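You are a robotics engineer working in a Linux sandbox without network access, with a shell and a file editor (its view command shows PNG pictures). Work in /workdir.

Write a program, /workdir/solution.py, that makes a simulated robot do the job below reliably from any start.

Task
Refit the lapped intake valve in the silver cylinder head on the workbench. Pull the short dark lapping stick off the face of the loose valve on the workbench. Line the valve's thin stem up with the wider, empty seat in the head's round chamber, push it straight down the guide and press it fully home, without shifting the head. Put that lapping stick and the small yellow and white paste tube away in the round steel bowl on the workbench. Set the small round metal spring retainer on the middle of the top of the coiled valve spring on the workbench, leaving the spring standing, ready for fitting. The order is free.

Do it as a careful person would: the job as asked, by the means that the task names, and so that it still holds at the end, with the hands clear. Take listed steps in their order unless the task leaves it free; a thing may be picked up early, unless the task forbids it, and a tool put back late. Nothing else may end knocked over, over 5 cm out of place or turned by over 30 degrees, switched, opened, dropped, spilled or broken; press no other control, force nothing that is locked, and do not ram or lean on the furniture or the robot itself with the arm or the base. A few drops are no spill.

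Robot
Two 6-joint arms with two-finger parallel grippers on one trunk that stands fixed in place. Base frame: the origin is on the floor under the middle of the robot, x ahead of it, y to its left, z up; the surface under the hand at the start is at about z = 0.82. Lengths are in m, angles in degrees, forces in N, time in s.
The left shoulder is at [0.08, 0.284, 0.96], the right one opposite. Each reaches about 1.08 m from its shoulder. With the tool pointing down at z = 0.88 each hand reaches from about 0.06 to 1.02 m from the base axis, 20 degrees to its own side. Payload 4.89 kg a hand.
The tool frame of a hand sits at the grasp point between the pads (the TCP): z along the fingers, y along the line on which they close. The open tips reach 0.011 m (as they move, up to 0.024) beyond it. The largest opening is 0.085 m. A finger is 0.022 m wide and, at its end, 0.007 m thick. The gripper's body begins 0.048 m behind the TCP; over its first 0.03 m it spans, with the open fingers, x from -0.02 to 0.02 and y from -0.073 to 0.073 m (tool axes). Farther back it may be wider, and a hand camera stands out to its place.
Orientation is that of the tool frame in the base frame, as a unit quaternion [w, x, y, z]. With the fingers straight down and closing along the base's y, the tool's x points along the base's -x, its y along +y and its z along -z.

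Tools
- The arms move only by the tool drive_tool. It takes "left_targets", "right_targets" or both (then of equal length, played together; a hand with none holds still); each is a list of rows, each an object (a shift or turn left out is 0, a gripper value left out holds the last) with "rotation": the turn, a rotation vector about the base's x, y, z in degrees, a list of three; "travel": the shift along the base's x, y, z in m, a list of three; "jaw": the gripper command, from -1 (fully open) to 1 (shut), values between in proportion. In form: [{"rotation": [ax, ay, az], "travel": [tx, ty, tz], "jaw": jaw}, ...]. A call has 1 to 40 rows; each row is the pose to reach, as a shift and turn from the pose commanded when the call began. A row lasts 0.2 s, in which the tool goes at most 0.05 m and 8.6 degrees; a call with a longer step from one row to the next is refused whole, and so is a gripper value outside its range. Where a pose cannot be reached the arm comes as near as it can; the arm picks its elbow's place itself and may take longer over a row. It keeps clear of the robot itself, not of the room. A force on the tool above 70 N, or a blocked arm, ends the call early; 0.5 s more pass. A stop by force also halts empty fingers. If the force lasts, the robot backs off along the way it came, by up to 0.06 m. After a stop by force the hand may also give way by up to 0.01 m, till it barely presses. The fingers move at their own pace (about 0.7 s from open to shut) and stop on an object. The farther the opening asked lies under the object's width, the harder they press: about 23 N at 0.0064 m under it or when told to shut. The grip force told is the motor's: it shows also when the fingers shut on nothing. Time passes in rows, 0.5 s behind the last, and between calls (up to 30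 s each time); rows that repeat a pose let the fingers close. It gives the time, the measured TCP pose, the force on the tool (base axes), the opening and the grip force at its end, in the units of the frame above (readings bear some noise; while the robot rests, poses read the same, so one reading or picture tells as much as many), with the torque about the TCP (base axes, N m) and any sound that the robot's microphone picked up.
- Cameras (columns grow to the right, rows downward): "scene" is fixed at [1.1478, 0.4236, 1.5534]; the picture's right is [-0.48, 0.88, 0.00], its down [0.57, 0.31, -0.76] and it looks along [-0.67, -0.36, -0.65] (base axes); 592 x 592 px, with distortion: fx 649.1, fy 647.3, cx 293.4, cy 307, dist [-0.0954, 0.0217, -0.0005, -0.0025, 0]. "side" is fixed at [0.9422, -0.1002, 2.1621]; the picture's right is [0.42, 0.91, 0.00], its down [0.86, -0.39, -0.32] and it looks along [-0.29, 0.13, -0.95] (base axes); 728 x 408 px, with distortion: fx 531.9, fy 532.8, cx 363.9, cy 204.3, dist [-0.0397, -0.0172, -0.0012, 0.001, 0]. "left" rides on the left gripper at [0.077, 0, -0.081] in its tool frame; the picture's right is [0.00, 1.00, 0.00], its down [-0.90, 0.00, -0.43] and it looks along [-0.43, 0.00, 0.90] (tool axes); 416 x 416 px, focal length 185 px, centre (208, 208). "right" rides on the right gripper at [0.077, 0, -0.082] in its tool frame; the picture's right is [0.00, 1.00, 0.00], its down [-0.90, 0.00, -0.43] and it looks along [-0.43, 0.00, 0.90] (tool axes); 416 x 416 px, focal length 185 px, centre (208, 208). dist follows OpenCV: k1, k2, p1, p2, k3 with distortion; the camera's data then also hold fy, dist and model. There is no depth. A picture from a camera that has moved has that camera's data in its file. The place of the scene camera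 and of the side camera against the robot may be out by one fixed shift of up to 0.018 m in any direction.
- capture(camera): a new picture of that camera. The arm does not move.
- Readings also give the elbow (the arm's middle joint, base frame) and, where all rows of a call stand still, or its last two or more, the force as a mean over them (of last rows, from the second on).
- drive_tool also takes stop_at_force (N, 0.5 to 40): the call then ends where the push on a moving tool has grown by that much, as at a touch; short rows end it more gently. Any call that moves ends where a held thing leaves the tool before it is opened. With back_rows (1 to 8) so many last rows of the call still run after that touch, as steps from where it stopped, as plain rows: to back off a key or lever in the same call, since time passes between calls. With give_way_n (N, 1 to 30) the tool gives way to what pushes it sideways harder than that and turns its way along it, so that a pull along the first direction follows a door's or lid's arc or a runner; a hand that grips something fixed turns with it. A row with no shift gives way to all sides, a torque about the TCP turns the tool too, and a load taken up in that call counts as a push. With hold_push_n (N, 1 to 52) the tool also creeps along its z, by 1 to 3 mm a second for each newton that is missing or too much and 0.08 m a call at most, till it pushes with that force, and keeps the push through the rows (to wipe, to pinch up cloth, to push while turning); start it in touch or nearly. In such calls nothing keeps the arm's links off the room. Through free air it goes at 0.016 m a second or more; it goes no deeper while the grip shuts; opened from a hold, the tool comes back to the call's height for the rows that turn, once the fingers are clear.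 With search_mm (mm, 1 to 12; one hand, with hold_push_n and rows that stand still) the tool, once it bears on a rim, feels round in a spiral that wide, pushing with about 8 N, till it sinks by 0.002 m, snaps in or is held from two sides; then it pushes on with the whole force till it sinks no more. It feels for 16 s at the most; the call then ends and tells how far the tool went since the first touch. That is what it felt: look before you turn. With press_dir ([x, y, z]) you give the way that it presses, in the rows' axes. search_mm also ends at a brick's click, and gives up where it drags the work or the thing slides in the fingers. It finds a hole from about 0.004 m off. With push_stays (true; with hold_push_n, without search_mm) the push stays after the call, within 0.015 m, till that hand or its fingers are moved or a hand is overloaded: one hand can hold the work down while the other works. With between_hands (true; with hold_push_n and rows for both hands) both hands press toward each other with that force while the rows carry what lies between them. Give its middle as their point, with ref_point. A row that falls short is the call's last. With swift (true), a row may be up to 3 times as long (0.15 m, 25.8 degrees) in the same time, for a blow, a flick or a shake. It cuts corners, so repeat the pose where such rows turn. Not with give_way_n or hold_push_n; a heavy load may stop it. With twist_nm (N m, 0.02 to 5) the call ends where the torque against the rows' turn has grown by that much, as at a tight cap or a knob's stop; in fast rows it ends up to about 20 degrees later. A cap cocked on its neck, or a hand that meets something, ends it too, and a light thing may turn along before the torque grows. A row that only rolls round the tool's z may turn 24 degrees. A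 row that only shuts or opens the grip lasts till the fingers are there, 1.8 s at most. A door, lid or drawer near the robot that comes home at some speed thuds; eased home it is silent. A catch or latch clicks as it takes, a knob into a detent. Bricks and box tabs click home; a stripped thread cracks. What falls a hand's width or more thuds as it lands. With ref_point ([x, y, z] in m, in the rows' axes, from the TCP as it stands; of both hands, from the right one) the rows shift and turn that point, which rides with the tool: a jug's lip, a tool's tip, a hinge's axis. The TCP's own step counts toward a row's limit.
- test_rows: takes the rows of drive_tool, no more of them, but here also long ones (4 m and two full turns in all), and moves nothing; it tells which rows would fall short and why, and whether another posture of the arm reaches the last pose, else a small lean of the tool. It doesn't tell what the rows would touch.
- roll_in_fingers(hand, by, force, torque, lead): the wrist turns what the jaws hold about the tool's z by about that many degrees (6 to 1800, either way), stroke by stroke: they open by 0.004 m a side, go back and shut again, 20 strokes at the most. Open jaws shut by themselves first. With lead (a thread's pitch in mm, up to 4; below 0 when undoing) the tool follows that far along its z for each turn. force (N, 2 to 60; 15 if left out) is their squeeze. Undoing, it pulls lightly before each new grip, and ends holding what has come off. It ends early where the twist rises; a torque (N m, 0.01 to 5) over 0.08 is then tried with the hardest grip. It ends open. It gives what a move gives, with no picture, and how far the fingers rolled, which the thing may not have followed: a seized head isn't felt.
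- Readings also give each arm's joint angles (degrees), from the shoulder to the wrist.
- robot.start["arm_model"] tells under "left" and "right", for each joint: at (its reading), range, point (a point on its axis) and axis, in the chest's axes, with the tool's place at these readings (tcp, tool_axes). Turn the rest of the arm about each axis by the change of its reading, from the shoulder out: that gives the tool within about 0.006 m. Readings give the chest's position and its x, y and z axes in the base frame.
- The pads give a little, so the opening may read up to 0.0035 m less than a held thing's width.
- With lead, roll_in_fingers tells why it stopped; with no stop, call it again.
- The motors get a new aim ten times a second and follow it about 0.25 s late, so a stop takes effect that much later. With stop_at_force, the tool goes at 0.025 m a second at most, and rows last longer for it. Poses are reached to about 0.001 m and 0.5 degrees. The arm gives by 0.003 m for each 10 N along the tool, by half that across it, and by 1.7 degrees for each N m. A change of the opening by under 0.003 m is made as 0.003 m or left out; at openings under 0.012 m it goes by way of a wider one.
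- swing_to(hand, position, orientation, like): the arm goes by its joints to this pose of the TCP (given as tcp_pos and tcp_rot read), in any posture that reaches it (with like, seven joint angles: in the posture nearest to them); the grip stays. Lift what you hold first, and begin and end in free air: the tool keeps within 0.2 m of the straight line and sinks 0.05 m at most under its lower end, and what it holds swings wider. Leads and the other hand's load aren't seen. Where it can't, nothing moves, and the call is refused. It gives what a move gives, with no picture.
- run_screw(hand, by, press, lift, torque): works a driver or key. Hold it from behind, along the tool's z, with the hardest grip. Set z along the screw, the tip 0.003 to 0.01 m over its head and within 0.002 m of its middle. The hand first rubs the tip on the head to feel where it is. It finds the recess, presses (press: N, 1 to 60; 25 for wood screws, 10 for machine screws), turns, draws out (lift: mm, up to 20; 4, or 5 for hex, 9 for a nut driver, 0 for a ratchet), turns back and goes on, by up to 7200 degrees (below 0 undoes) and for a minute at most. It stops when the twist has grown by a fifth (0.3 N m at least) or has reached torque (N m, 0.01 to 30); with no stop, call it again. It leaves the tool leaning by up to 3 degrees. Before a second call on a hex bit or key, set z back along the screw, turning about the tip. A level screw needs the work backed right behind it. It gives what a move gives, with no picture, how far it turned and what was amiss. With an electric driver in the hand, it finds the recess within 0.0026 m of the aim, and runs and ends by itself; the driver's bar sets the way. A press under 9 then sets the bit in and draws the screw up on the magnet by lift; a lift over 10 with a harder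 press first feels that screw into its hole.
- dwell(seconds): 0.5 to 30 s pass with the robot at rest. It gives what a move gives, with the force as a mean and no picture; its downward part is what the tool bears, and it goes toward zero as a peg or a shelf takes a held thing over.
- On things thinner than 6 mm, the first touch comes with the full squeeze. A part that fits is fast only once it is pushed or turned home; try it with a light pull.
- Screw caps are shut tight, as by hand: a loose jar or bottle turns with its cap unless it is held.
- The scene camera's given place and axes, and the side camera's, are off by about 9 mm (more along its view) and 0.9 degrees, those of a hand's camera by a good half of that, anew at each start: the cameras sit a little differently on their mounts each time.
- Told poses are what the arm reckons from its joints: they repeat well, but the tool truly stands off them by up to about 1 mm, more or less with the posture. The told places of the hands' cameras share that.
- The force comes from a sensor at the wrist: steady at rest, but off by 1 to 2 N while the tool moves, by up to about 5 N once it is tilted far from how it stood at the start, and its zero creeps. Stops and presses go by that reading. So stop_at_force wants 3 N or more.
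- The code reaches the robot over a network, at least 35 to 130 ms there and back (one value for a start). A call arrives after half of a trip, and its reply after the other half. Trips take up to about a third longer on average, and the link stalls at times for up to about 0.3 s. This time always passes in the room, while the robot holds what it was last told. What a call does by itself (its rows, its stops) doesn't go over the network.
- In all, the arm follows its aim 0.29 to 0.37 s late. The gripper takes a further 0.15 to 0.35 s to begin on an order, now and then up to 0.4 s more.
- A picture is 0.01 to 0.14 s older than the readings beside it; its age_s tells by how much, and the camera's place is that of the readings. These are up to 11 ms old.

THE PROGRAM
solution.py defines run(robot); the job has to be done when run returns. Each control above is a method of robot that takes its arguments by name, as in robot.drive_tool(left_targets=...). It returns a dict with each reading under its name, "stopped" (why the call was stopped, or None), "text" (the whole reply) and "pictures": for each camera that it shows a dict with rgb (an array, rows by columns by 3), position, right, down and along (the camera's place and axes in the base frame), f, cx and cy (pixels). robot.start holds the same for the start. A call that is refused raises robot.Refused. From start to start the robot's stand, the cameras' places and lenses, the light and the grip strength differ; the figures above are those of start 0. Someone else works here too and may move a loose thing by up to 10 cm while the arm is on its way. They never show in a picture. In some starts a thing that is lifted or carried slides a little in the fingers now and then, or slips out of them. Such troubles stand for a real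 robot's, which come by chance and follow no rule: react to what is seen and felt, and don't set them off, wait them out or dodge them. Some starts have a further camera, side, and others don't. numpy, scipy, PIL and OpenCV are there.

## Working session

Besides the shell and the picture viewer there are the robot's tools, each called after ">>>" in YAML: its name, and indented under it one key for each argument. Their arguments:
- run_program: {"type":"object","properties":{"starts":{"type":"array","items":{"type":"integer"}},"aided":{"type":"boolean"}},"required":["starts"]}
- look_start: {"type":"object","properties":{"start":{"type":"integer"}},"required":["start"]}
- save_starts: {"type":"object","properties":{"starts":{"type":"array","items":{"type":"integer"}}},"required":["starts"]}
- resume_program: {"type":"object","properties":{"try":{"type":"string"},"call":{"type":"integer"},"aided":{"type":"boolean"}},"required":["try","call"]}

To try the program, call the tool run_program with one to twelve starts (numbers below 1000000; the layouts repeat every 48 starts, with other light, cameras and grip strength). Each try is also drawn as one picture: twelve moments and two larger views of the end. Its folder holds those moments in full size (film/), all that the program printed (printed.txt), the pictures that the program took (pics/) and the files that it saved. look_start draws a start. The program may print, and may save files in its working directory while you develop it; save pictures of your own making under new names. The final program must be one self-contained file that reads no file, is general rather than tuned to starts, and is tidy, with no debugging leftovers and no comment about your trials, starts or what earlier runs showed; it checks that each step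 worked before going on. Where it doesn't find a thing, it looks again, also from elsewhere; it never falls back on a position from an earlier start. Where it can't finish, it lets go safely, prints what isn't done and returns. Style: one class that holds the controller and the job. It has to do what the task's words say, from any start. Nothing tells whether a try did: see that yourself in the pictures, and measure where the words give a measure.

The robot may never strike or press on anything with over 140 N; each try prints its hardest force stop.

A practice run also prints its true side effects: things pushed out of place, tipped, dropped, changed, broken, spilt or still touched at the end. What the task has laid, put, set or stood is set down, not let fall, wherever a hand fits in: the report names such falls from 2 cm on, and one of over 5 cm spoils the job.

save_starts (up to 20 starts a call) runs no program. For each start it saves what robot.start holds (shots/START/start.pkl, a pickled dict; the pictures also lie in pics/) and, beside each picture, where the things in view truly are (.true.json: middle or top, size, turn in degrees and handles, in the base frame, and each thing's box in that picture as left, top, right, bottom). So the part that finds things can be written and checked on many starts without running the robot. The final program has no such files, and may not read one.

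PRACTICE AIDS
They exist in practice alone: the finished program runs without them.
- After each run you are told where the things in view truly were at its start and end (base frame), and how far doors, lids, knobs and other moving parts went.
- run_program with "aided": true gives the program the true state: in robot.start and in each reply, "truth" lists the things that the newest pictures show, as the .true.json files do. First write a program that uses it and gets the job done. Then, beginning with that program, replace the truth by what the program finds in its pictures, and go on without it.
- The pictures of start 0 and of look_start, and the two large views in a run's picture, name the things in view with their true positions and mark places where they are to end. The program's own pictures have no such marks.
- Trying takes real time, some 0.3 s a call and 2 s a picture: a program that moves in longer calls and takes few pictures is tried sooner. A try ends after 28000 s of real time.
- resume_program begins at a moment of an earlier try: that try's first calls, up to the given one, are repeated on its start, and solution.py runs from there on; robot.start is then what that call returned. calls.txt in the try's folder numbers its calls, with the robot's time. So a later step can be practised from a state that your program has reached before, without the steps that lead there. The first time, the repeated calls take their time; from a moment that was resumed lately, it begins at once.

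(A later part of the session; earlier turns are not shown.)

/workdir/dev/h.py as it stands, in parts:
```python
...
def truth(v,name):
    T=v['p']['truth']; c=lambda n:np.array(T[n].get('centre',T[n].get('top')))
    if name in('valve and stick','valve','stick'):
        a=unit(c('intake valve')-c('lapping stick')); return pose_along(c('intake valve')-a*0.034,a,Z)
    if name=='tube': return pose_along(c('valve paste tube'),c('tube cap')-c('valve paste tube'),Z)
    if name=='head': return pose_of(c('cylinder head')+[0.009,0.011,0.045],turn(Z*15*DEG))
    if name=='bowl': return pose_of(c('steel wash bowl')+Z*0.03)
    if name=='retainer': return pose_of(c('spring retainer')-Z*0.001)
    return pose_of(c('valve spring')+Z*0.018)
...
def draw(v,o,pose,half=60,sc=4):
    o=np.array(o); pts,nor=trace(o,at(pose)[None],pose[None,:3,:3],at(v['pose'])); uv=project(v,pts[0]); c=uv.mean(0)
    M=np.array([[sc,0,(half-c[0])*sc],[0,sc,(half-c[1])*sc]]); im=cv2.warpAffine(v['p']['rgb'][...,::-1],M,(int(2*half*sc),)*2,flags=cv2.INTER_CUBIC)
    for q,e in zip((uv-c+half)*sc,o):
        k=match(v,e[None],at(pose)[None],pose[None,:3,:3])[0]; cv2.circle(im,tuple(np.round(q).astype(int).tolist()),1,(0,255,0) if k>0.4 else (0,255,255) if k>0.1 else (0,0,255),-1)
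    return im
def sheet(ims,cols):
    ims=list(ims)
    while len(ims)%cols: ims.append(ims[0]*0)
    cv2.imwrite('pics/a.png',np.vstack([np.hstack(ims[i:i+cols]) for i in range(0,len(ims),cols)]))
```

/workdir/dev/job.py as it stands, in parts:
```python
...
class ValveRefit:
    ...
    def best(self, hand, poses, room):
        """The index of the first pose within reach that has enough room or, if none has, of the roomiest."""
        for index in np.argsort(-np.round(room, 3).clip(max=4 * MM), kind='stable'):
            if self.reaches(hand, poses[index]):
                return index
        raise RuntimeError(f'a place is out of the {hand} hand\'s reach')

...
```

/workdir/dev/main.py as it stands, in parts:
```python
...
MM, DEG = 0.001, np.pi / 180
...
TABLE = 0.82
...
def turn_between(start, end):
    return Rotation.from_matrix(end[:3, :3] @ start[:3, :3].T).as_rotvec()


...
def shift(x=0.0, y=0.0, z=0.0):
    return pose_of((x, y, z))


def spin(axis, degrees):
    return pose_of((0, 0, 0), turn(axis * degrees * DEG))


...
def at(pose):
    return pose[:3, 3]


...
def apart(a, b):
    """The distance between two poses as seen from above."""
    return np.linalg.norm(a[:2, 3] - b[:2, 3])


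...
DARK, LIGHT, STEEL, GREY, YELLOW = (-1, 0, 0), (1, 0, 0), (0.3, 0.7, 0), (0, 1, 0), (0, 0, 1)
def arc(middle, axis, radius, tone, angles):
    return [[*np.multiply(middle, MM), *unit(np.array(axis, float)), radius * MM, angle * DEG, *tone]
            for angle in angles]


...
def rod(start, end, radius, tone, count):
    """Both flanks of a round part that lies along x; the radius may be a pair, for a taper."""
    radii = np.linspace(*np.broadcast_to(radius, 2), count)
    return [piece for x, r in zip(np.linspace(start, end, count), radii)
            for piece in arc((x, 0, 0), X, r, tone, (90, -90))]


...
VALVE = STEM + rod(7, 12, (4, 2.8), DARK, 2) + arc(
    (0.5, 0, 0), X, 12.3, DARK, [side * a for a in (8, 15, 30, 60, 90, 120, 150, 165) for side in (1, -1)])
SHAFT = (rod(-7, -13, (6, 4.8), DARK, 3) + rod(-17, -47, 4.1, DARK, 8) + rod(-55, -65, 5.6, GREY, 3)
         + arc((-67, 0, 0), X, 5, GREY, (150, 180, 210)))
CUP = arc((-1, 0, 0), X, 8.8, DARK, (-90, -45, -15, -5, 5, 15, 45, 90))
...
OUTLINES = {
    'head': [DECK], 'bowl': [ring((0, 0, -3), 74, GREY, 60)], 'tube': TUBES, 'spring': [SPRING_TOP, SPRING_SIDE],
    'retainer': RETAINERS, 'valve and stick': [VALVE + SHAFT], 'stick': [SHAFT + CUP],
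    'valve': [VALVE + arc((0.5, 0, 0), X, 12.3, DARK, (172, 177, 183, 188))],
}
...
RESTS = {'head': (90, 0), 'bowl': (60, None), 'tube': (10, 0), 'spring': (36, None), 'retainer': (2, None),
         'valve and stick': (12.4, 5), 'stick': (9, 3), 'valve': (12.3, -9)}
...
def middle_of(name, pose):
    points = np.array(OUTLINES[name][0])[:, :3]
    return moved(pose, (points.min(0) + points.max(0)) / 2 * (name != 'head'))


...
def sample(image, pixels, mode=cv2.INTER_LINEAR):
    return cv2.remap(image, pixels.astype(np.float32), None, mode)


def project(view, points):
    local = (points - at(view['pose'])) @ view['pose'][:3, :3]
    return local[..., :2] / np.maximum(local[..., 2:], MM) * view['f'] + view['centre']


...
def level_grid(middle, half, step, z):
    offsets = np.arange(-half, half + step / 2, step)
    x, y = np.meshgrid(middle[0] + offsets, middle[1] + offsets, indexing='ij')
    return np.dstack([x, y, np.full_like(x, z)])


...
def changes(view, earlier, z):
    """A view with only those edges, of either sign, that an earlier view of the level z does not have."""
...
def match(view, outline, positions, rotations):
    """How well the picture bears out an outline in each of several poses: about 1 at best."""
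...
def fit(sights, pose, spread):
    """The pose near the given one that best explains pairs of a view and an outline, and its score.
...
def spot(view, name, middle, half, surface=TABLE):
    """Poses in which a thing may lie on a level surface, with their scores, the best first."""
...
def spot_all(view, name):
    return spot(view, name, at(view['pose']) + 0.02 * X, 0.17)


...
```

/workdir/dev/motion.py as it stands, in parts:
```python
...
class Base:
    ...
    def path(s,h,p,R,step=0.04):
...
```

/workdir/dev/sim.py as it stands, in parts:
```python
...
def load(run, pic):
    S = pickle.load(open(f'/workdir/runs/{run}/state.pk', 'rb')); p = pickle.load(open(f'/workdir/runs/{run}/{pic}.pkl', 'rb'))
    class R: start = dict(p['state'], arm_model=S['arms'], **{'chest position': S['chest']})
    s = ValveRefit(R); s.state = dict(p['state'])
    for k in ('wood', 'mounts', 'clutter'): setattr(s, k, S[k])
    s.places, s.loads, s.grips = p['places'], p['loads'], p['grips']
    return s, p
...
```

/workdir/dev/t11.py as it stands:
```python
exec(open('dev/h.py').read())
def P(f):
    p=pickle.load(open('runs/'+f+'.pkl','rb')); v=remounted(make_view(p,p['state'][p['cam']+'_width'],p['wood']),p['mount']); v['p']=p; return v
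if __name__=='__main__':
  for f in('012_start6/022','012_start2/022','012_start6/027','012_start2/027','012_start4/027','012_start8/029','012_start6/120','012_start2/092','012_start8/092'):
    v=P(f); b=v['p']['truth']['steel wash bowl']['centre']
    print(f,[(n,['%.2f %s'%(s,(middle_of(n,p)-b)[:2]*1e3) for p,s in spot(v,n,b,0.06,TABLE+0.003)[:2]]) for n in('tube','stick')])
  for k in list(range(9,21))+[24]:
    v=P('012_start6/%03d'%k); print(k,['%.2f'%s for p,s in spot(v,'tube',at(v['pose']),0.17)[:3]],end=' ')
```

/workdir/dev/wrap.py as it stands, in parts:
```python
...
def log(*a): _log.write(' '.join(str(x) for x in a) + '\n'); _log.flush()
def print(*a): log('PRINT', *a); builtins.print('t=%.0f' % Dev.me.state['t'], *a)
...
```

View /workdir/pics/a.png

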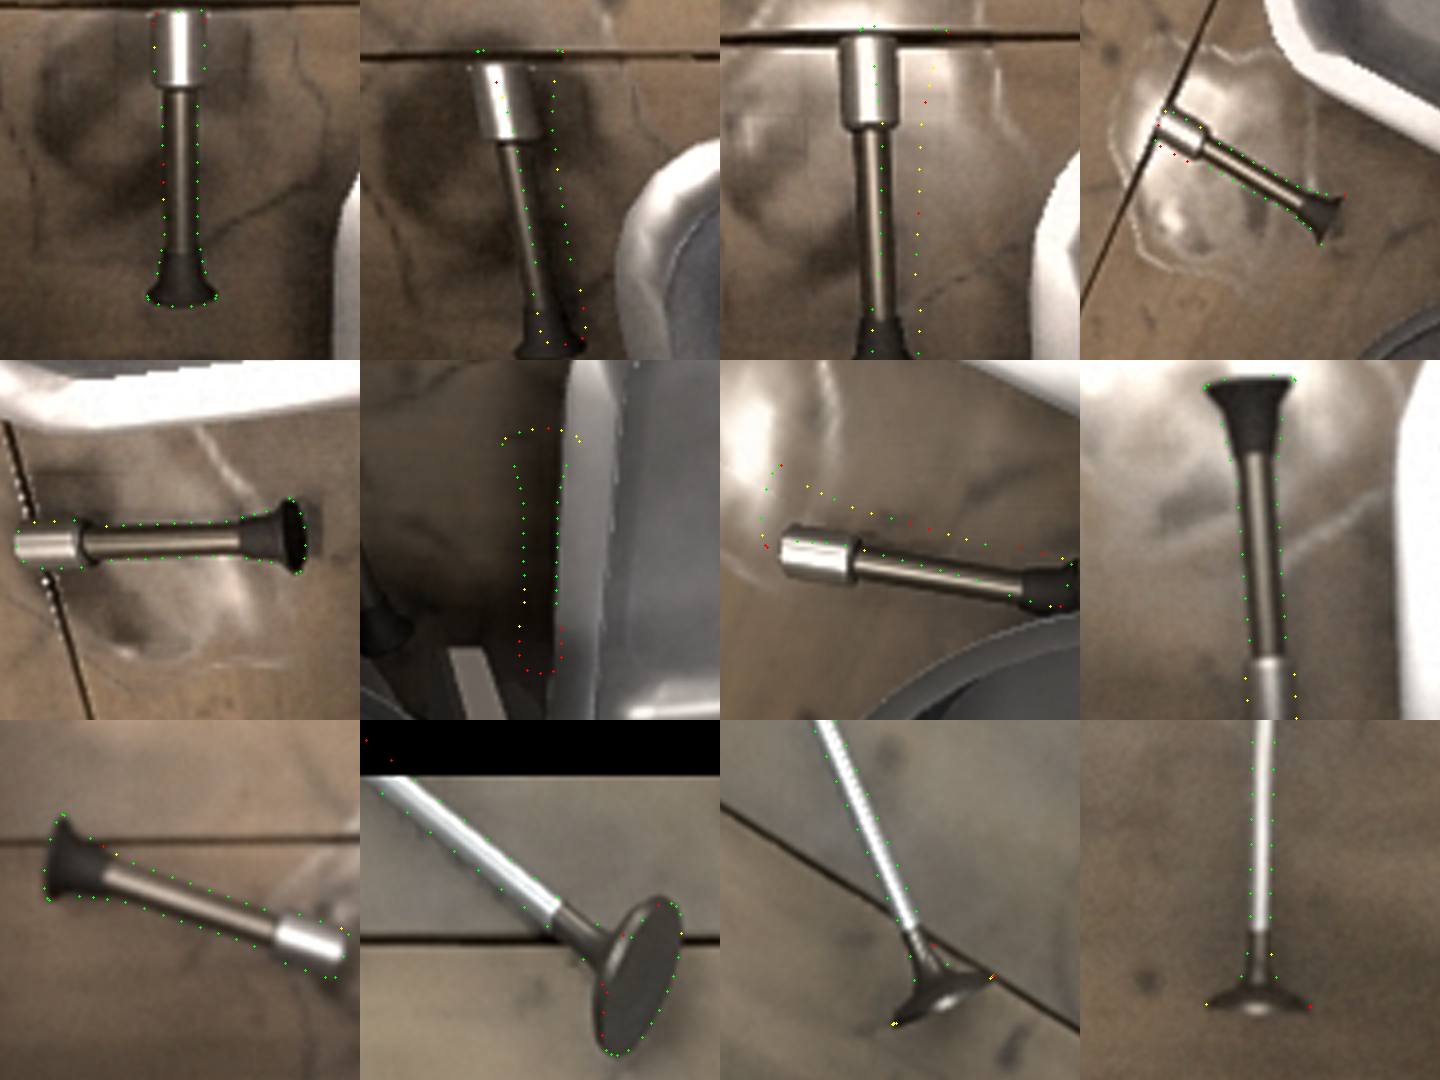

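```bash
cd /workdir; cat > dev/t22.py <<'E'
exec(open('dev/t11.py').read().split("if __name__")[0])
import re
S=[]
for d in sorted(glob.glob('runs/01[2345]_*')):
    if not os.path.exists(d+'/log.txt'): continue
    ms=[m for m in re.finditer(r'spot valve and stick (\d+) (0\.[6-9]\d)', open(d+'/log.txt').read())]
    for m in ms[-2:]:
        v=P('%s/%03d'%(d[5:],int(m[1])))
        if 'lapping stick' not in v['p']['truth']: continue
        T=truth(v,'valve and stick'); p,s=fit([(v,VALVE+SHAFT)],T,(1.5,1.5,0,0,0,1.5))
        if s>0.6 and abs(T[2,3]-0.8324)<0.004: S.append(('%s/%03d'%(d[5:],int(m[1])),p))
pickle.dump(S,open('dev/vs.pkl','wb')); print(len(S))
rs=np.arange(0.5,8,0.5); R=[];E_=[]
xs=np.arange(-70,-8,1.)
for f,p in S:
    v=P(f); M=lambda o:match(v,np.array(o),at(p)[None],p[None,:3,:3])[0]
    R.append([[[M(rod(a,b,r,t,4)) for r in rs] for t in(LIGHT,GREY)] for a,b in((-8,-13),(-19,-47),(-55,-64))])
    E_.append([[M(sum((arc((x,y,0),X,0,t,[0]) for y in(-1.5,0,1.5)),[])) for x in xs] for t in(LIGHT,GREY)])
R=np.array(R);E_=np.array(E_); np.set_printoptions(precision=0,linewidth=250)
print(rs*10)
for i,n in enumerate(('cup','shaft','cap')):
    for j,t in enumerate('LG'): print(n,t,R[:,i,j].mean(0)*100,'\n   sd  ',R[:,i,j].std(0)*100)
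print(xs)
for j,t in enumerate('LG'): print(t,E_[:,j].mean(0)*100,'\n',E_[:,j].std(0)*100)
E
python3 dev/t22.py
```

```text
50
[ 5. 10. 15. 20. 25. 30. 35. 40. 45. 50. 55. 60. 65. 70. 75.]
cup L [  11.   20.   24.   23.   15.   -2.  -28.  -59.  -88. -102.  -96.  -73.  -45.  -22.  -10.] 
   sd   [ 5.  8. 10. 13. 16. 19. 20. 16. 11.  9.  7.  8. 13. 14. 12.]
cup G [ 15.  30.  47.  64.  76.  73.  46.   2. -39. -55. -41. -13.  12.  28.  31.] 
   sd   [ 7. 13. 17. 18. 16. 16. 23. 26. 26. 24. 17. 12. 11.  9.  8.]
shaft L [ 35.  60.  66.  49.  12. -34. -75. -94. -89. -65. -38. -18.  -9.  -7.  -9.] 
   sd   [ 9. 17. 21. 23. 20. 15. 11. 10.  7. 10. 14. 13. 10.  9.  9.]
shaft G [ 31.  61.  85.  94.  75.  30. -14. -32. -22.   1.  22.  32.  32.  25.  16.] 
   sd   [ 4.  7.  7.  8.  9. 12. 21. 21. 14.  8.  8.  8.  9. 12. 12.]
cap L [  5.  14.  27.  43.  59.  69.  69.  62.  47.  28.   7. -11. -21. -21. -14.] 
   sd   [ 9. 13. 14. 15. 17. 17. 14. 10. 11. 15. 20. 23. 23. 19. 14.]
cap G [ 0.  3. 10. 20. 34. 48. 63. 76. 85. 86. 79. 67. 54. 45. 40.] 
   sd   [ 7. 11. 11. 10.  9.  9.  9.  9.  9.  8.  7.  8. 10. 11. 10.]
[-70. -69. -68. -67. -66. -65. -64. -63. -62. -61. -60. -59. -58. -57. -56. -55. -54. -53. -52. -51. -50. -49. -48. -47. -46. -45. -44. -43. -42. -41. -40. -39. -38. -37. -36. -35. -34. -33. -32. -31. -30. -29. -28. -27. -26. -25. -24. -23. -22.
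 -21. -20. -19. -18. -17. -16. -15. -14. -13. -12. -11. -10.  -9.]
L [ -2. -34. -45. -29. -10.  -3.  -2.  -2.  -2.  -3.  -6. -17. -31. -42. -39. -16.  31.  82.  92.  52.  11.  -3.  -4.  -3.  -3.  -4.  -5.  -4.  -4.  -3.  -3.  -3.  -3.  -3.  -3.  -3.  -3.  -3.  -3.  -3.  -2.  -2.  -2.  -3.  -2.  -2.  -2.  -2.  -2.
  -2.  -2.  -2.   1.   8.  20.  35.  51.  46.  19.   9.  10.   4.] 
 [41. 45. 39. 21. 10.  7.  5.  5.  5.  7. 13. 23. 34. 40. 30. 33. 55. 35. 15. 23. 17.  7.  4.  4.  4.  4.  5.  5.  5.  5.  5.  5.  5.  5.  4.  4.  4.  5.  5.  4.  5.  5.  4.  5.  5.  4.  4.  4.  4.  3.  3.  4.  6. 13. 23. 24. 10. 21. 11.  4.  5. 16.]
G [-77. -88. -73. -47. -25. -11.  -4.  -1.  -0.   2.   1.  -4. -10. -14. -10.  -1.  20.  53.  81.  68.  26.   5.   1.   0.  -1.  -1.  -0.   0.   0.   1.   2.   2.   0.  -0.   1.   1.  -1.  -1.  -0.  -1.  -0.   0.  -0.  -1.  -1.  -1.   0.   1.   1.
   1.  -1.  -4.  -6.  -5.  -3.   1.   6.  -1. -19.  -7.  12.  14.] 
 [14. 13. 14. 11.  9.  8.  6.  5.  6.  7.  8. 10. 16. 19. 15. 15. 24. 25. 16. 19. 22. 15. 10. 10.  9.  9.  9.  9.  8.  7.  7.  7.  8.  7.  6.  6.  7.  8.  7.  7.  7.  7.  6.  6.  6.  6.  7.  7.  6.  6.  7.  8.  9.  8. 10. 15. 11. 18. 14. 17. 18. 20.]
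```

```bash
cd /workdir; cat > dev/t23.py <<'E'
exec(open('dev/t11.py').read().split("if __name__")[0])
from multiprocessing import Pool
cv2.setNumThreads(1)
L=[o for o in pickle.load(open('dev/lone.pkl','rb')) if o[1]=='stick' and o[2][2]<0.835 and o[2][0]<0.79]
B=(0.5,0.5,0)
V_={'old':SHAFT+CUP,
 'new':rod(-7,-13,(6,4.8),DARK,3)+rod(-19,-47,4.1,DARK,5)+rod(-19,-47,2,GREY,4)+rod(-55,-65,4.8,GREY,3)+rod(-55,-64,3.2,LIGHT,2)+arc((-69,0,0),X,3,GREY,(150,180,210))+arc((-52.3,0,0),X,3,B,(-30,0,30))+CUP,
 'new2':rod(-7,-13,(6,4.8),DARK,3)+rod(-19,-47,4.1,DARK,4)+rod(-55,-65,4.8,GREY,3)+rod(-55,-64,3.4,LIGHT,3)+2*arc((-69,0,0),X,3,GREY,(150,180,210))+2*arc((-52.3,0,0),X,3,B,(-30,0,30))+CUP}
def one(o):
    v=P(o[0]); c=np.array(o[2]); res=[]
    q=project(v,c); vis=10<q[0]<406 and 10<q[1]<225
    for k,ol in V_.items():
        OUTLINES['stick']=[ol]; r=spot_all(v,'stick')
        t=[s for p,s in r if np.linalg.norm((middle_of('stick',p)-c)[:2])<0.005]; f=[s for p,s in r if np.linalg.norm((middle_of('stick',p)-c)[:2])>0.005]
        res.append((max(t+[0]),max(f+[0])))
    return o[0],vis and o[5]<0.17,o[5],o[6],res
with Pool(2) as p: R=p.map(one,L)
for f,vis,d,z,res in R:
    if vis: print(f,'d %3.0f z %3.0f'%(d*1e3,z*1e3-820),' | '.join('%.2f %.2f'%r for r in res))
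print('max false',np.round(np.sort(np.array([r[4] for r in R])[:,:,1],0)[-6:]*100).T)
E
time python3 dev/t23.py
```

```text
012_start8/088 d  34 z 186 0.00 0.56 | 0.73 0.38 | 0.68 0.47
012_start8/089 d   1 z 185 0.69 0.56 | 0.75 0.43 | 0.71 0.45
015_start20/027 d  81 z 241 0.00 0.47 | 0.27 0.36 | 0.35 0.40
015_start20/028 d  84 z 185 0.00 0.55 | 0.57 0.33 | 0.47 0.45
015_start20/029 d  52 z 186 0.00 0.53 | 0.71 0.33 | 0.64 0.40
015_start20/030 d  80 z 240 0.00 0.43 | 0.27 0.44 | 0.34 0.40
015_start20/031 d 104 z 185 0.00 0.58 | 0.00 0.36 | 0.00 0.51
015_start20/032 d  49 z 187 0.00 0.51 | 0.68 0.40 | 0.60 0.47
015_start20/033 d 102 z 186 0.00 0.58 | 0.00 0.35 | 0.46 0.55
015_start20/034 d  70 z 186 0.00 0.53 | 0.67 0.37 | 0.59 0.41
015_start20/035 d  27 z 300 0.00 0.58 | 0.72 0.33 | 0.67 0.48
015_start20/040 d  91 z 185 0.00 0.53 | 0.69 0.35 | 0.63 0.39
015_start20/041 d  81 z 241 0.00 0.47 | 0.00 0.44 | 0.34 0.41
015_start20/043 d  52 z 186 0.00 0.51 | 0.73 0.37 | 0.66 0.42
015_start20/044 d  81 z 240 0.00 0.57 | 0.27 0.38 | 0.36 0.36
015_start20/046 d  52 z 186 0.00 0.53 | 0.73 0.40 | 0.65 0.47
015_start20/047 d  80 z 241 0.00 0.54 | 0.26 0.42 | 0.34 0.43
015_start20/048 d  88 z 185 0.00 0.54 | 0.50 0.37 | 0.49 0.49
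015_start20/049 d  52 z 185 0.00 0.51 | 0.71 0.33 | 0.63 0.41
015_start33/027 d  21 z 186 0.78 0.54 | 0.77 0.39 | 0.72 0.40
015_start33/028 d   1 z 185 0.80 0.44 | 0.78 0.42 | 0.75 0.42
015_start33/029 d   1 z 185 0.82 0.46 | 0.79 0.42 | 0.77 0.45
015_start33/030 d   2 z 186 0.83 0.50 | 0.80 0.39 | 0.77 0.44
015_start33/031 d   1 z 185 0.80 0.47 | 0.81 0.40 | 0.79 0.45
015_start33/032 d   1 z 187 0.79 0.45 | 0.80 0.40 | 0.77 0.47
015_start35/027 d 138 z 241 0.00 0.58 | 0.72 0.37 | 0.71 0.39
015_start35/028 d  34 z 186 0.00 0.56 | 0.79 0.38 | 0.78 0.42
015_start35/029 d 102 z 186 0.00 0.55 | 0.47 0.39 | 0.51 0.46
015_start35/030 d  74 z 186 0.56 0.55 | 0.65 0.36 | 0.74 0.45
015_start35/031 d   5 z 186 0.00 0.53 | 0.72 0.38 | 0.00 0.45
015_start35/032 d  24 z 300 0.00 0.51 | 0.58 0.47 | 0.50 0.45
015_start35/041 d  97 z 186 0.93 0.50 | 0.86 0.36 | 0.82 0.36
015_start35/042 d   0 z 186 0.00 0.53 | 0.68 0.48 | 0.00 0.50
015_start35/043 d  96 z 186 0.92 0.47 | 0.85 0.37 | 0.80 0.35
015_start35/044 d   0 z 186 0.00 0.52 | 0.70 0.52 | 0.00 0.45
015_start35/062 d 137 z 241 0.00 0.62 | 0.73 0.37 | 0.72 0.42
015_start35/063 d  57 z 185 0.00 0.57 | 0.64 0.38 | 0.65 0.50
015_start35/064 d  73 z 186 0.00 0.52 | 0.74 0.36 | 0.68 0.39
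015_start35/065 d   1 z 186 0.00 0.54 | 0.71 0.48 | 0.00 0.49
015_start35/067 d 136 z 241 0.00 0.58 | 0.73 0.41 | 0.73 0.40
015_start35/068 d   1 z 185 0.00 0.53 | 0.72 0.49 | 0.00 0.49
015_start35/070 d 136 z 240 0.00 0.58 | 0.75 0.38 | 0.73 0.41
015_start35/071 d   1 z 186 0.00 0.55 | 0.73 0.51 | 0.00 0.45
015_start35/072 d  90 z 186 0.89 0.50 | 0.82 0.25 | 0.77 0.34
015_start35/073 d   0 z 186 0.00 0.57 | 0.72 0.50 | 0.00 0.47
015_start35/074 d  86 z 186 0.88 0.44 | 0.85 0.27 | 0.79 0.40
015_start35/075 d  33 z 300 0.59 0.51 | 0.62 0.46 | 0.00 0.47
015_start35/076 d   1 z 186 0.00 0.55 | 0.71 0.51 | 0.00 0.46
max false [[58. 58. 58. 58. 59. 62.]
 [48. 49. 50. 51. 51. 52.]
 [50. 50. 50. 51. 51. 55.]]
real	1m49.254s
user	3m24.199s
sys	0m1.987s
```

```bash
cd /workdir; cat > dev/t24.py <<'E'
exec(open('dev/t11.py').read().split("if __name__")[0])
import re
S=pickle.load(open('dev/vs.pkl','rb'))
rs=np.arange(0.5,8,0.5); R=[];E_=[]
xs=np.r_[np.arange(8,22,1.),np.arange(62,73,1.)]
for f,p in S:
    v=P(f); M=lambda o:match(v,np.array(o),at(p)[None],p[None,:3,:3])[0]
    R.append([[[M(rod(a,b,r,t,4)) for r in rs] for t in(LIGHT,GREY)] for a,b in((4,5),(7,9),(10,14),(20,64))])
    E_.append([[M(sum((arc((x,y,0),X,0,t,[0]) for y in(-1,0,1)),[])) for x in xs] for t in(LIGHT,GREY)])
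R=np.array(R);E_=np.array(E_); np.set_printoptions(precision=0,linewidth=250)
print(rs*10)
for i,n in enumerate(('4','8','12','stem')):
    for j,t in enumerate('LG'): print(n,t,R[:,i,j].mean(0)*100,'\n   sd  ',R[:,i,j].std(0)*100)
print(xs)
for j,t in enumerate('LG'): print(t,E_[:,j].mean(0)*100,'\n',E_[:,j].std(0)*100)
B=(0.5,0.5,0)
NEW=rod(-7,-13,(6,4.8),DARK,3)+rod(-19,-47,4.1,DARK,5)+rod(-19,-47,2,GREY,4)+rod(-55,-65,4.8,GREY,3)+rod(-55,-64,3.2,LIGHT,2)+arc((-69,0,0),X,3,GREY,(150,180,210))+arc((-52.3,0,0),X,3,B,(-30,0,30))+CUP
for d in sorted(glob.glob('runs/01[2345]_*')):
    if not os.path.exists(d+'/log.txt'): continue
    for m in re.finditer(r'spot (stick|tube) (\d+) [^\n]*\n   -> (\w+)', open(d+'/log.txt').read()):
        v=P('%s/%03d'%(d[5:],int(m[2]))); b=np.array(v['p']['truth']['steel wash bowl']['centre']); o=[]
        for ol in(SHAFT+CUP,NEW):
            OUTLINES['stick']=[ol]; o.append(max([s for p,s in spot(v,'stick',b,0.06,TABLE+.003) if np.linalg.norm((middle_of('stick',p)-b)[:2])<0.04]+[0]))
        print(d[5:],m[1],m[3],'%.2f %.2f'%tuple(o),end=' ;; ')
E
time python3 dev/t24.py
```

```text
[ 5. 10. 15. 20. 25. 30. 35. 40. 45. 50. 55. 60. 65. 70. 75.]
4 L [ 13.  26.  39.  49.  51.  45.  30.  10. -12. -29. -38. -40. -37. -34. -33.] 
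   sd   [12. 20. 24. 24. 22. 20. 21. 25. 30. 32. 30. 24. 16. 10.  7.]
4 G [  8.  19.  32.  47.  60.  64.  56.  37.  14.  -4. -13. -12.  -7.  -4.  -5.] 
   sd   [10. 16. 20. 21. 20. 17. 15. 20. 27. 29. 26. 19. 12. 10. 11.]
8 L [ 48.  82.  93.  77.  38.  -6. -38. -48. -40. -27. -16. -12. -12. -14. -17.] 
   sd   [14. 20. 19. 17. 22. 28. 27. 18.  9.  8.  8.  7.  7.  7.  8.]
8 G [ 31.  65.  93.  96.  62.  10. -23. -28. -14.   1.  10.  14.  13.  11.   8.] 
   sd   [ 9. 15. 17. 14. 21. 32. 31. 20. 13. 13. 13. 11. 10.  9. 10.]
12 L [ 55.  82.  71.  32. -11. -37. -41. -30. -17.  -9.  -8. -11. -16. -22. -26.] 
   sd   [18. 25. 22. 20. 21. 16.  9.  8.  9.  8.  8.  8.  9.  9. 10.]
12 G [ 44.  82.  93.  60.   7. -21. -18.  -0.  14.  20.  18.  13.   9.   6.   4.] 
   sd   [ 7. 13. 14. 22. 34. 28. 16. 11.  9.  7.  8. 10. 12. 11.  9.]
stem L [ 57.  91.  93.  73.  45.  22.   8.   0.  -3.  -4.  -5.  -7.  -9. -11. -14.] 
   sd   [ 8.  8.  9. 18. 23. 19. 13.  7.  4.  4.  4.  4.  4.  4.  5.]
stem G [28. 58. 83. 95. 89. 72. 53. 37. 25. 17. 11.  6.  4.  2.  1.] 
   sd   [ 6. 10.  9.  6. 11. 15. 14. 11.  9.  7.  6.  5.  5.  4.  4.]
[ 8.  9. 10. 11. 12. 13. 14. 15. 16. 17. 18. 19. 20. 21. 62. 63. 64. 65. 66. 67. 68. 69. 70. 71. 72.]
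L [ -0.   7.  13.  15.  12.   8.  -1. -22. -52. -65. -31.  -3.  -0.  -0.   6.  -1. -12. -21.  13.  46.  72.  24.  -0.   1.  -1.] 
 [18. 36. 39. 25. 12.  8. 15. 32. 37. 15. 10.  6.  6.  7.  8. 19. 25. 11. 19. 34. 14. 15.  6.  8. 11.]
G [  3.   7.  11.  11.   6.   1. -11. -31. -48. -45. -18.  -3.   0.   0.   5.  -1.  -8.  -6.  18.  51.  87.  60.  18.  10.  10.] 
 [11. 20. 23. 15.  6.  9. 18. 29. 22.  9.  7.  4.  3.  3.  4. 10. 11.  8. 14. 27. 12. 15. 10.  7. 13.]
012_start2 tube False 0.40 0.27 ;; 012_start2 tube False 0.38 0.25 ;; 012_start2 tube False 0.41 0.27 ;; 012_start2 tube False 0.40 0.28 ;; 012_start2 tube False 0.41 0.28 ;; 012_start2 tube False 0.41 0.30 ;; 012_start2 stick True 0.66 0.45 ;; 012_start4 tube False 0.42 0.29 ;; 012_start4 tube False 0.42 0.28 ;; 012_start4 tube False 0.42 0.29 ;; 012_start4 tube False 0.41 0.28 ;; 012_start4 tube False 0.42 0.29 ;; 012_start4 tube False 0.42 0.29 ;; 012_start4 stick True 0.59 0.36 ;; 012_start6 tube False 0.39 0.28 ;; 012_start6 tube False 0.41 0.27 ;; 012_start6 tube False 0.39 0.28 ;; 012_start6 tube False 0.38 0.25 ;; 012_start6 tube False 0.41 0.27 ;; 012_start6 tube False 0.41 0.28 ;; 012_start6 stick True 0.65 0.32 ;; 012_start8 tube False 0.41 0.26 ;; 012_start8 tube False 0.42 0.27 ;; 012_start8 tube False 0.41 0.28 ;; 012_start8 tube False 0.39 0.24 ;; 012_start8 tube False 0.38 0.24 ;; 012_start8 stick True 0.54 0.31 ;; 013_start12 tube True 0.45 0.31 ;; 013_start12 stick True 0.59 0.33 ;; 013_start13 tube True 0.40 0.27 ;; 013_start13 stick True 0.74 0.40 ;; 013_start14 tube True 0.42 0.29 ;; 013_start14 stick True 0.63 0.30 ;; 013_start15 tube True 0.45 0.29 ;; 013_start15 stick True 0.72 0.36 ;; 013_start16 tube True 0.00 0.00 ;; 013_start16 stick True 0.58 0.30 ;; 013_start17 tube True 0.46 0.32 ;;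 013_start17 stick True 0.49 0.30 ;; 013_start18 tube False 0.00 0.00 ;; 013_start18 tube False 0.00 0.00 ;; 013_start18 tube False 0.00 0.00 ;; 013_start18 tube False 0.00 0.00 ;; 013_start18 tube False 0.00 0.00 ;; 013_start19 tube True 0.41 0.29 ;; 013_start19 stick True 0.56 0.29 ;; 014_start22 tube False 0.00 0.00 ;; 014_start22 tube True 0.43 0.31 ;; 014_start28 tube False 0.00 0.00 ;; 014_start28 tube True 0.43 0.32 ;; 014_start29 stick True 0.62 0.45 ;; 014_start30 stick True 0.69 0.38 ;; 014_start31 stick True 0.67 0.35 ;; 015_start20 stick False 0.00 0.00 ;; 015_start20 stick False 0.00 0.00 ;; 015_start20 stick False 0.00 0.00 ;; 015_start20 stick False 0.00 0.00 ;; 015_start20 stick False 0.00 0.00 ;; 015_start21 stick True 0.57 0.27 ;; 015_start32 stick True 1.03 0.49 ;; 015_start34 tube False 0.00 0.00 ;; 015_start34 tube False 0.00 0.00 ;; 015_start34 tube False 0.00 0.00 ;; 015_start34 tube False 0.00 0.00 ;; 015_start35 stick False 0.00 0.00 ;; 015_start35 stick False 0.00 0.00 ;; 015_start35 stick False 0.00 0.00 ;; 015_start35 stick False 0.00 0.00 ;; 015_start36 stick True 0.60 0.27 ;; 
real	1m35.126s
user	1m32.864s
sys	0m0.756s
```

```bash
cd /workdir; cat > dev/t25.py <<'E'
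exec(open('dev/t11.py').read().split("if __name__")[0])
import re
ims=[]
def spot_new(view,name,b):
    o=np.array(OUTLINES[name][0]); o[:,8:]=LIGHT; h,slope=RESTS[name]
    g=level_grid(b,0.024,3*MM,TABLE+(h+3)*MM).reshape(-1,3); best=[]
    for yaw in range(0,360,10):
        t=spin(Z,yaw)@spin(Y,-slope); pos=g-middle_of(name,t)*(1,1,0); s=match(view,o,pos,t[None,:3,:3]); best.append((s.max(),shift(*pos[s.argmax()])@t))
    return fit([(view,o)],max(best,key=lambda p:p[0])[1],(2,2,1,0,4,3))
for d in sorted(glob.glob('runs/01[345]_*')):
    if not os.path.exists(d+'/log.txt'): continue
    T=open(d+'/log.txt').read(); m=re.search(r'spot bowl (\d+) [^\n]*\n   found bowl',T)
    if not m: continue
    bare=P('%s/%03d'%(d[5:],int(m[1])))
    for m in re.finditer(r'spot (stick|tube) (\d+) [^\n]*\n   -> (\w+)',T):
        v=P('%s/%03d'%(d[5:],int(m[2]))); tr=v['p']['truth']; b=np.array(tr['steel wash bowl']['centre'])
        c=changes(v,bare,TABLE+0.003); p,s=spot_new(c,m[1],b)
        e=np.linalg.norm(c['edges'][0],axis=2); g=level_grid(b,0.05,MM,TABLE+.003); amount=(sample(e,2*project(v,g)+.5)*(np.linalg.norm((g-b)[...,:2],axis=2)<0.05)).sum()
        t=np.array(tr['lapping stick' if m[1]=='stick' else 'valve paste tube']['centre'])
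        print(d[5:],m[1],m[3],'true r %3.0f'%(np.linalg.norm((t-b)[:2])*1e3),'score %.2f amount %.0f'%(s,amount),'dview %.1f %.0f'%(apart(v['pose'],bare['pose'])*1e3,np.linalg.norm(turn_between(v['pose'],bare['pose']))/DEG))
        if m[1]=='stick' and m[3]=='True': ims.append(draw(v,OUTLINES['stick'][0],p,60,2))
        if m[3]=='True': bare=v
sheet(ims,5)
E
time python3 dev/t25.py
```

```text
013_start12 tube True true r  11 score 0.69 amount 974 dview 1.8 0
013_start12 stick True true r  20 score 0.96 amount 824 dview 1.2 1
013_start13 tube True true r  11 score 0.68 amount 988 dview 1.5 0
013_start13 stick True true r  21 score 0.96 amount 1689 dview 1.3 1
013_start14 tube True true r  11 score 0.71 amount 1084 dview 2.4 0
013_start14 stick True true r  21 score 0.96 amount 1802 dview 1.6 1
013_start15 tube True true r  11 score 0.81 amount 1255 dview 2.0 1
013_start15 stick True true r  20 score 0.95 amount 903 dview 0.3 0
013_start16 tube True true r  11 score 0.25 amount 729 dview 0.2 0
013_start16 stick True true r  21 score 0.96 amount 1309 dview 0.8 0
013_start17 tube True true r  12 score 0.54 amount 733 dview 0.9 0
013_start17 stick True true r  21 score 0.95 amount 898 dview 0.6 0
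013_start18 tube False true r  92 score 0.00 amount 0 dview 2.1 30
013_start18 tube False true r  97 score 0.14 amount 8 dview 2.9 30
013_start18 tube False true r 103 score 0.21 amount 159 dview 3.6 30
013_start18 tube False true r  99 score 0.22 amount 89 dview 10.4 30
013_start18 tube False true r 101 score 0.21 amount 139 dview 6.7 30
013_start19 tube True true r  11 score 0.57 amount 818 dview 1.5 0
013_start19 stick True true r  20 score 0.96 amount 854 dview 0.7 0
014_start22 tube False true r 134 score 0.02 amount 0 dview 2.7 30
014_start22 tube True true r  10 score 0.60 amount 957 dview 2.7 30
014_start28 tube False true r 158 score 0.00 amount 0 dview 0.9 1
014_start28 tube True true r  11 score 0.53 amount 754 dview 0.8 0
014_start29 stick True true r  17 score 0.95 amount 810 dview 0.9 0
014_start30 stick True true r  21 score 0.96 amount 782 dview 0.5 0
014_start31 stick True true r  21 score 0.95 amount 821 dview 1.4 1
015_start20 stick False true r  80 score 0.01 amount 0 dview 0.9 0
015_start20 stick False true r  80 score 0.00 amount 0 dview 1.4 0
015_start20 stick False true r  80 score 0.02 amount 0 dview 0.7 1
015_start20 stick False true r  80 score 0.00 amount 0 dview 2.0 1
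015_start20 stick False true r  80 score 0.00 amount 0 dview 1.5 0
015_start21 stick True true r  20 score 0.95 amount 778 dview 3.7 30
015_start32 stick True true r  21 score 0.96 amount 798 dview 0.8 0
015_start34 tube False true r 131 score 0.00 amount 0 dview 2.1 1
015_start34 tube False true r  80 score 0.00 amount 0 dview 3.0 1
015_start34 tube False true r  84 score 0.12 amount 2 dview 2.9 1
015_start34 tube False true r  99 score 0.18 amount 62 dview 3.0 0
015_start35 stick False true r 136 score 0.00 amount 0 dview 1.5 0
015_start35 stick False true r 136 score 0.00 amount 0 dview 1.4 0
015_start35 stick False true r 136 score 0.00 amount 0 dview 2.3 1
015_start35 stick False true r 136 score 0.00 amount 0 dview 2.1 1
015_start36 stick True true r  20 score 0.95 amount 776 dview 1.6 0
real	0m30.921s
user	0m29.501s
sys	0m0.512s
```

View /workdir/pics/a.png

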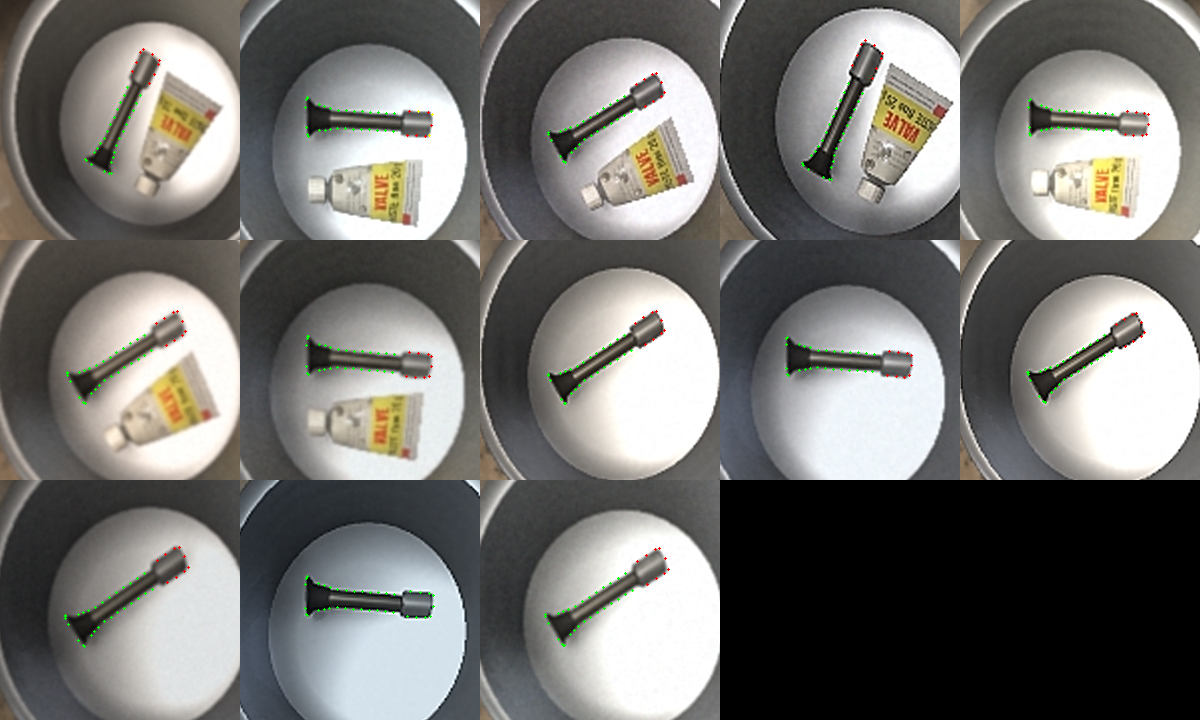

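```bash
cd /workdir; cat > dev/t26.py <<'E'
exec(open('dev/t11.py').read().split("if __name__")[0])
from multiprocessing import Pool
cv2.setNumThreads(1)
L=[o for o in pickle.load(open('dev/lone.pkl','rb')) if o[1]=='valve' and o[2][2]<0.835]
L=[o for o in L if '015_start32' not in o[0] or int(o[0][-3:])<85]
rim=lambda A,t=DARK:arc((0.5,0,0),X,12.3,t,[s*a for a in A for s in(1,-1)])
A=(8,15,30,60,90,120,150,165,172,177)
V_={'old':OUTLINES['valve'][0],
 'new':rod(20,65,2,GREY,8)+2*arc((68,0,0),X,1.5,GREY,(-30,0,30))+rod(7,12,1.7,GREY,2)+arc((17,0,0),X,1,LIGHT,(150,180,210))+rim(A),
 'new2':rod(20,65,1.8,STEEL,7)+2*arc((68,0,0),X,1.5,GREY,(-30,0,30))+rod(7,12,1.6,STEEL,2)+arc((17,0,0),X,1,LIGHT,(150,180,210))+rim((15,30,90,150,165,172,177))}
def one(o):
    v=P(o[0]); c=np.array(o[2]); res=[]
    q=project(v,c); vis=30<q[0]<386 and 30<q[1]<215
    for k,ol in V_.items():
        OUTLINES['valve']=[ol]; r=spot_all(v,'valve')
        t=[s for p,s in r if np.linalg.norm((middle_of('valve',p)-c)[:2])<0.005]; f=[s for p,s in r if np.linalg.norm((middle_of('valve',p)-c)[:2])>0.04]
        res.append((max(t+[0]),max(f+[0])))
    return o[0],vis and o[5]<0.17,o[5],o[6],res
with Pool(2) as p: R=p.map(one,L)
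for f,vis,d,z,res in R:
    if vis: print(f,'d %3.0f z %3.0f'%(d*1e3,z*1e3-820),' | '.join('%.2f %.2f'%r for r in res))
print('max false',np.round(np.sort(np.array([r[4] for r in R])[:,:,1],0)[-8:]*100).T)
E
time python3 dev/t26.py
```

```text
012_start4/117 d 108 z 186 0.75 0.47 | 0.66 0.39 | 0.60 0.43
012_start4/118 d   1 z 187 0.69 0.55 | 0.80 0.38 | 0.76 0.38
012_start4/121 d  12 z 186 0.72 0.55 | 0.80 0.44 | 0.75 0.40
012_start4/122 d   1 z 187 0.71 0.65 | 0.80 0.49 | 0.75 0.51
012_start4/124 d   1 z 187 0.66 0.58 | 0.77 0.57 | 0.73 0.56
014_start31/036 d  22 z 186 0.78 0.53 | 0.87 0.31 | 0.83 0.47
014_start31/037 d   2 z 187 0.73 0.56 | 0.80 0.44 | 0.78 0.55
014_start31/039 d   0 z 187 0.69 0.34 | 0.82 0.36 | 0.80 0.40
015_start21/038 d   1 z 187 0.66 0.00 | 0.82 0.34 | 0.83 0.00
015_start21/049 d   1 z 186 0.70 0.52 | 0.85 0.43 | 0.81 0.46
015_start32/042 d 125 z 187 0.70 0.36 | 0.62 0.35 | 0.57 0.32
015_start32/043 d   1 z 186 0.72 0.41 | 0.74 0.38 | 0.71 0.35
015_start32/054 d   1 z 186 0.60 0.32 | 0.68 0.00 | 0.66 0.00
015_start32/055 d  94 z 301 0.72 0.41 | 0.73 0.42 | 0.73 0.44
015_start32/056 d   1 z 187 0.60 0.48 | 0.68 0.28 | 0.65 0.42
015_start32/058 d  48 z 250 0.72 0.45 | 0.77 0.48 | 0.73 0.44
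015_start32/059 d   1 z 186 0.62 0.49 | 0.70 0.00 | 0.68 0.42
015_start32/068 d   1 z 186 0.61 0.49 | 0.68 0.00 | 0.65 0.40
015_start32/069 d  18 z 186 0.67 0.53 | 0.72 0.36 | 0.72 0.37
015_start32/070 d   0 z 187 0.59 0.46 | 0.67 0.34 | 0.64 0.00
015_start32/075 d   1 z 187 0.60 0.27 | 0.69 0.00 | 0.65 0.00
015_start32/076 d  95 z 302 0.73 0.42 | 0.76 0.39 | 0.74 0.41
015_start32/077 d   2 z 187 0.61 0.24 | 0.69 0.00 | 0.66 0.41
015_start32/079 d  47 z 250 0.72 0.48 | 0.77 0.48 | 0.74 0.44
015_start32/080 d   2 z 186 0.61 0.49 | 0.69 0.40 | 0.68 0.41
015_start32/082 d  63 z 185 0.69 0.46 | 0.66 0.40 | 0.61 0.35
015_start36/038 d   3 z 187 0.69 0.00 | 0.72 0.26 | 0.70 0.24
015_start36/049 d   1 z 187 0.65 0.30 | 0.72 0.00 | 0.72 0.00
015_start36/060 d   1 z 186 0.66 0.33 | 0.74 0.00 | 0.74 0.00
max false [[52. 53. 53. 55. 55. 56. 58. 65.]
 [44. 45. 45. 45. 48. 48. 49. 57.]
 [44. 44. 45. 46. 47. 51. 55. 56.]]
real	1m11.499s
user	2m0.007s
sys	0m1.446s
```

```bash
cd /workdir; sed -n 120,133p runs/015_start32/log.txt | cut -c1-200; sed -n 264,277p runs/015_start35/log.txt | cut -c1-200; grep -c "held thing left" runs/01[2345]*/log.txt | grep -v ":0"; grep -h "row 1 .*held thing" runs/01[2345]*/log.txt | grep PRINT | wc -l; sed -n 208,258p runs/015_start34/log.txt | cut -c1-170 | sed 's/ e \[[^]]*\]//; s/  */ /g' | grep -v "park\|^find\|pic "
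```

```text
   #94 t=255 L [495.8  46.  888. ] yaw -18 lean 5 e [-0.1  0.5 -0.4] F [-0.1, -0.2, -0.6] w 23.9  travel<take
      pic 028 left
      fit <genexpr> 0.73 d [-1.1  0.3  0. ] rot [0.  0.  0.1]
   #97 t=260 L [492.7  46.5 849. ] yaw -18 lean 5 e [ 0.1 -0.2  0.4] F [0.0, 0.0, -0.8] w 23.9  take<g
   #98 jaws left 0.0 -> 4.7 F [0.0, 0.1, -0.6]
meeting
   at [520.  60. 853.] yaw 170
PRINT Trouble: the valve and stick slipped out of the left hand.
clear_hands
      TEXT ['stopped in row 1 (left hand): the held thing left the tool; the commanded pose is now the measured one']
PRINT Trouble: stopped in row 1 (left hand): the held thing left the tool; the commanded pose is now the measured one.
   #101 t=265 L [493.2  46.1 884.8] yaw -18 lean 5 e [0.3 0.1 0.1] F [0.7, 0.0, -0.6] w 0.0  travel<park
   #102 t=269 L [ 400.1  499.7 1149.6] yaw 0 lean 0 e [ 0.1 -0.3 -0.4] F [0.7, -0.2, 0.1] w 0.0  travel<park
pull_stick_off valve and stick
clear_hands
   #229 t=424 R [ 513.1 -211.6  965.1] yaw -60 lean 0 e [-0.   0.5  0.1] F [-0.3, 0.1, -0.3] w 27.5  back_off<attempt
   #230 t=427 R [ 399.6 -500.2 1149.5] yaw 0 lean 0 e [-0.4 -0.2 -0.5] F [-0.1, 0.1, -0.4] w 27.5  travel<park
lay_aside left
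   #231 t=428 L [533.7 134.4 870.7] yaw -10 lean 45 e [ 0.   0.  -0.6] F [-1.6, -3.0, -0.2] w 4.7  travel<lay_aside
PRINT Trouble: the valve slipped out of the left hand.
put_away stick
in_bowl right stick
find bowl right
      TEXT ['stopped in row 1 (left hand): the held thing left the tool; the commanded pose is now the measured one']
PRINT Trouble: stopped in row 1 (left hand): the held thing left the tool; the commanded pose is now the measured one.
clear_hands
   #234 t=432 L [504.1 100.6 911.6] yaw 0 lean 10 e [-0.3  0.3  0.4] F [-0.2, -1.3, 0.2] w 0.0  back_off<attempt
   #235 t=435 L [ 400.3  499.4 1149.5] yaw 0 lean 0 e [ 0.3 -0.6 -0.5] F [0.1, -1.1, 0.4] w 0.0  travel<park
runs/012_start4/log.txt:2
runs/012_start8/log.txt:3
runs/013_start17/log.txt:1
runs/013_start18/log.txt:3
runs/015_start23/log.txt:1
runs/015_start32/log.txt:4
runs/015_start34/log.txt:1
runs/015_start35/log.txt:2
2
INJECT [794.6 -83.7 900.4] yaw 155
 #144 jaws right 34.9 -> 34.8 F [1.7, 0.4, 1.3]
PRINT Trouble: injected drop of the tube.
clear_hands
 #145 t=360 R [ 775.4 -114.4 945.8] yaw -115 lean 45 F [1.9, 1.0, 0.8] w 34.8 back_off<attempt
put_away tube
in_bowl right tube
 #148 t=371 R [831.1 -64.9 980.6] yaw -90 lean 0 F [-0.3, 0.7, -0.5] w 34.8 travel<look_down
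 MOVED steel wash bowl [0.831, 0.014, 0.85] -> [0.832, 0.016, 0.85] -88.0 0
 MOVED valve paste tube [0.849, -0.068, 0.823] -> [0.793, -0.075, 0.823] 157.0 72
 spot bowl 35 0.80 [833.2 14.5 880. ] yaw 0
 found bowl [833.2 14.5 880. ] yaw 0
 spot tube 35 
 -> False
pick_up tube right
fallen_on_head tube
 -> False
 #151 t=377 R [869.3 -82.8 933.4] yaw -0 lean 0 F [-0.4, 0.2, 0.4] w 34.8 travel<look_down
 #152 t=378 R [868.1 -82.1 929.5] yaw -0 lean 0 F [-0.1, 0.3, 0.6] w 34.8 travel<look_down
 spot tube 36 0.90 [795. -76.9 830. ] yaw 156 | 0.34 [812. -88.2 830. ] yaw -41
 found tube [795. -76.9 830. ] yaw 156
fetch_out right tube
 #155 t=382 R [868.4 -82.3 932.5] yaw -0 lean 0 F [-0.2, -0.1, 0.2] w 34.8 travel<fetch_out
 #156 t=387 R [792.2 -75.5 933.4] yaw -114 lean 0 F [0.3, -0.3, 0.3] w 79.1 travel<fetch_out
 #157 t=388 R [792.6 -75. 878.4] yaw -114 lean 0 F [-0.5, -0.1, 0.6] w 79.1 travel<fetch_out
 #158 t=392 R [792. -75.7 838. ] yaw -114 lean 0 F [0.1, -0.4, 0.6] w 79.1 fetch_out<g
 #159 jaws right 0.0 -> 52.1 F [0.0, 0.3, 13.1]
 #160 t=400 R [780.8 -93.4 848.8] yaw -114 lean 1 F [1.2, 3.3, 12.2] w 47.5 fetch_out<g
lay_aside right
 #161 t=402 R [779.4 -95. 908.1] yaw -114 lean 0 F [0.1, 0.0, -0.6] w 16.5 travel<lay_aside
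 #162 t=407 R [556.4 80.4 916.5] yaw -90 lean 1 F [0.0, 0.0, -0.2] w 16.5 travel<lay_aside
PRINT Trouble: the right hand fell short of its goal.
clear_hands
put_away tube
PRINT Trouble: the right hand fell short of its goal.
clear_hands
lay_aside right
 #165 t=412 R [556.5 80.7 877.1] yaw -90 lean 1 F [-1.1, -0.1, 2.5] w 10.5 travel<lay_aside
 TEXT ['stopped in row 2 (right hand): the held thing left the tool; the commanded pose is now the measured one']
PRINT Trouble: the tube slipped out of the right hand.
clear_hands
 #167 t=414 R [556.5 80.3 913.3] yaw -90 lean 1 F [-0.3, 0.1, 0.1] w 0.0 back_off<attempt
PRINT Not done: the paste tube is not in the bowl.
```

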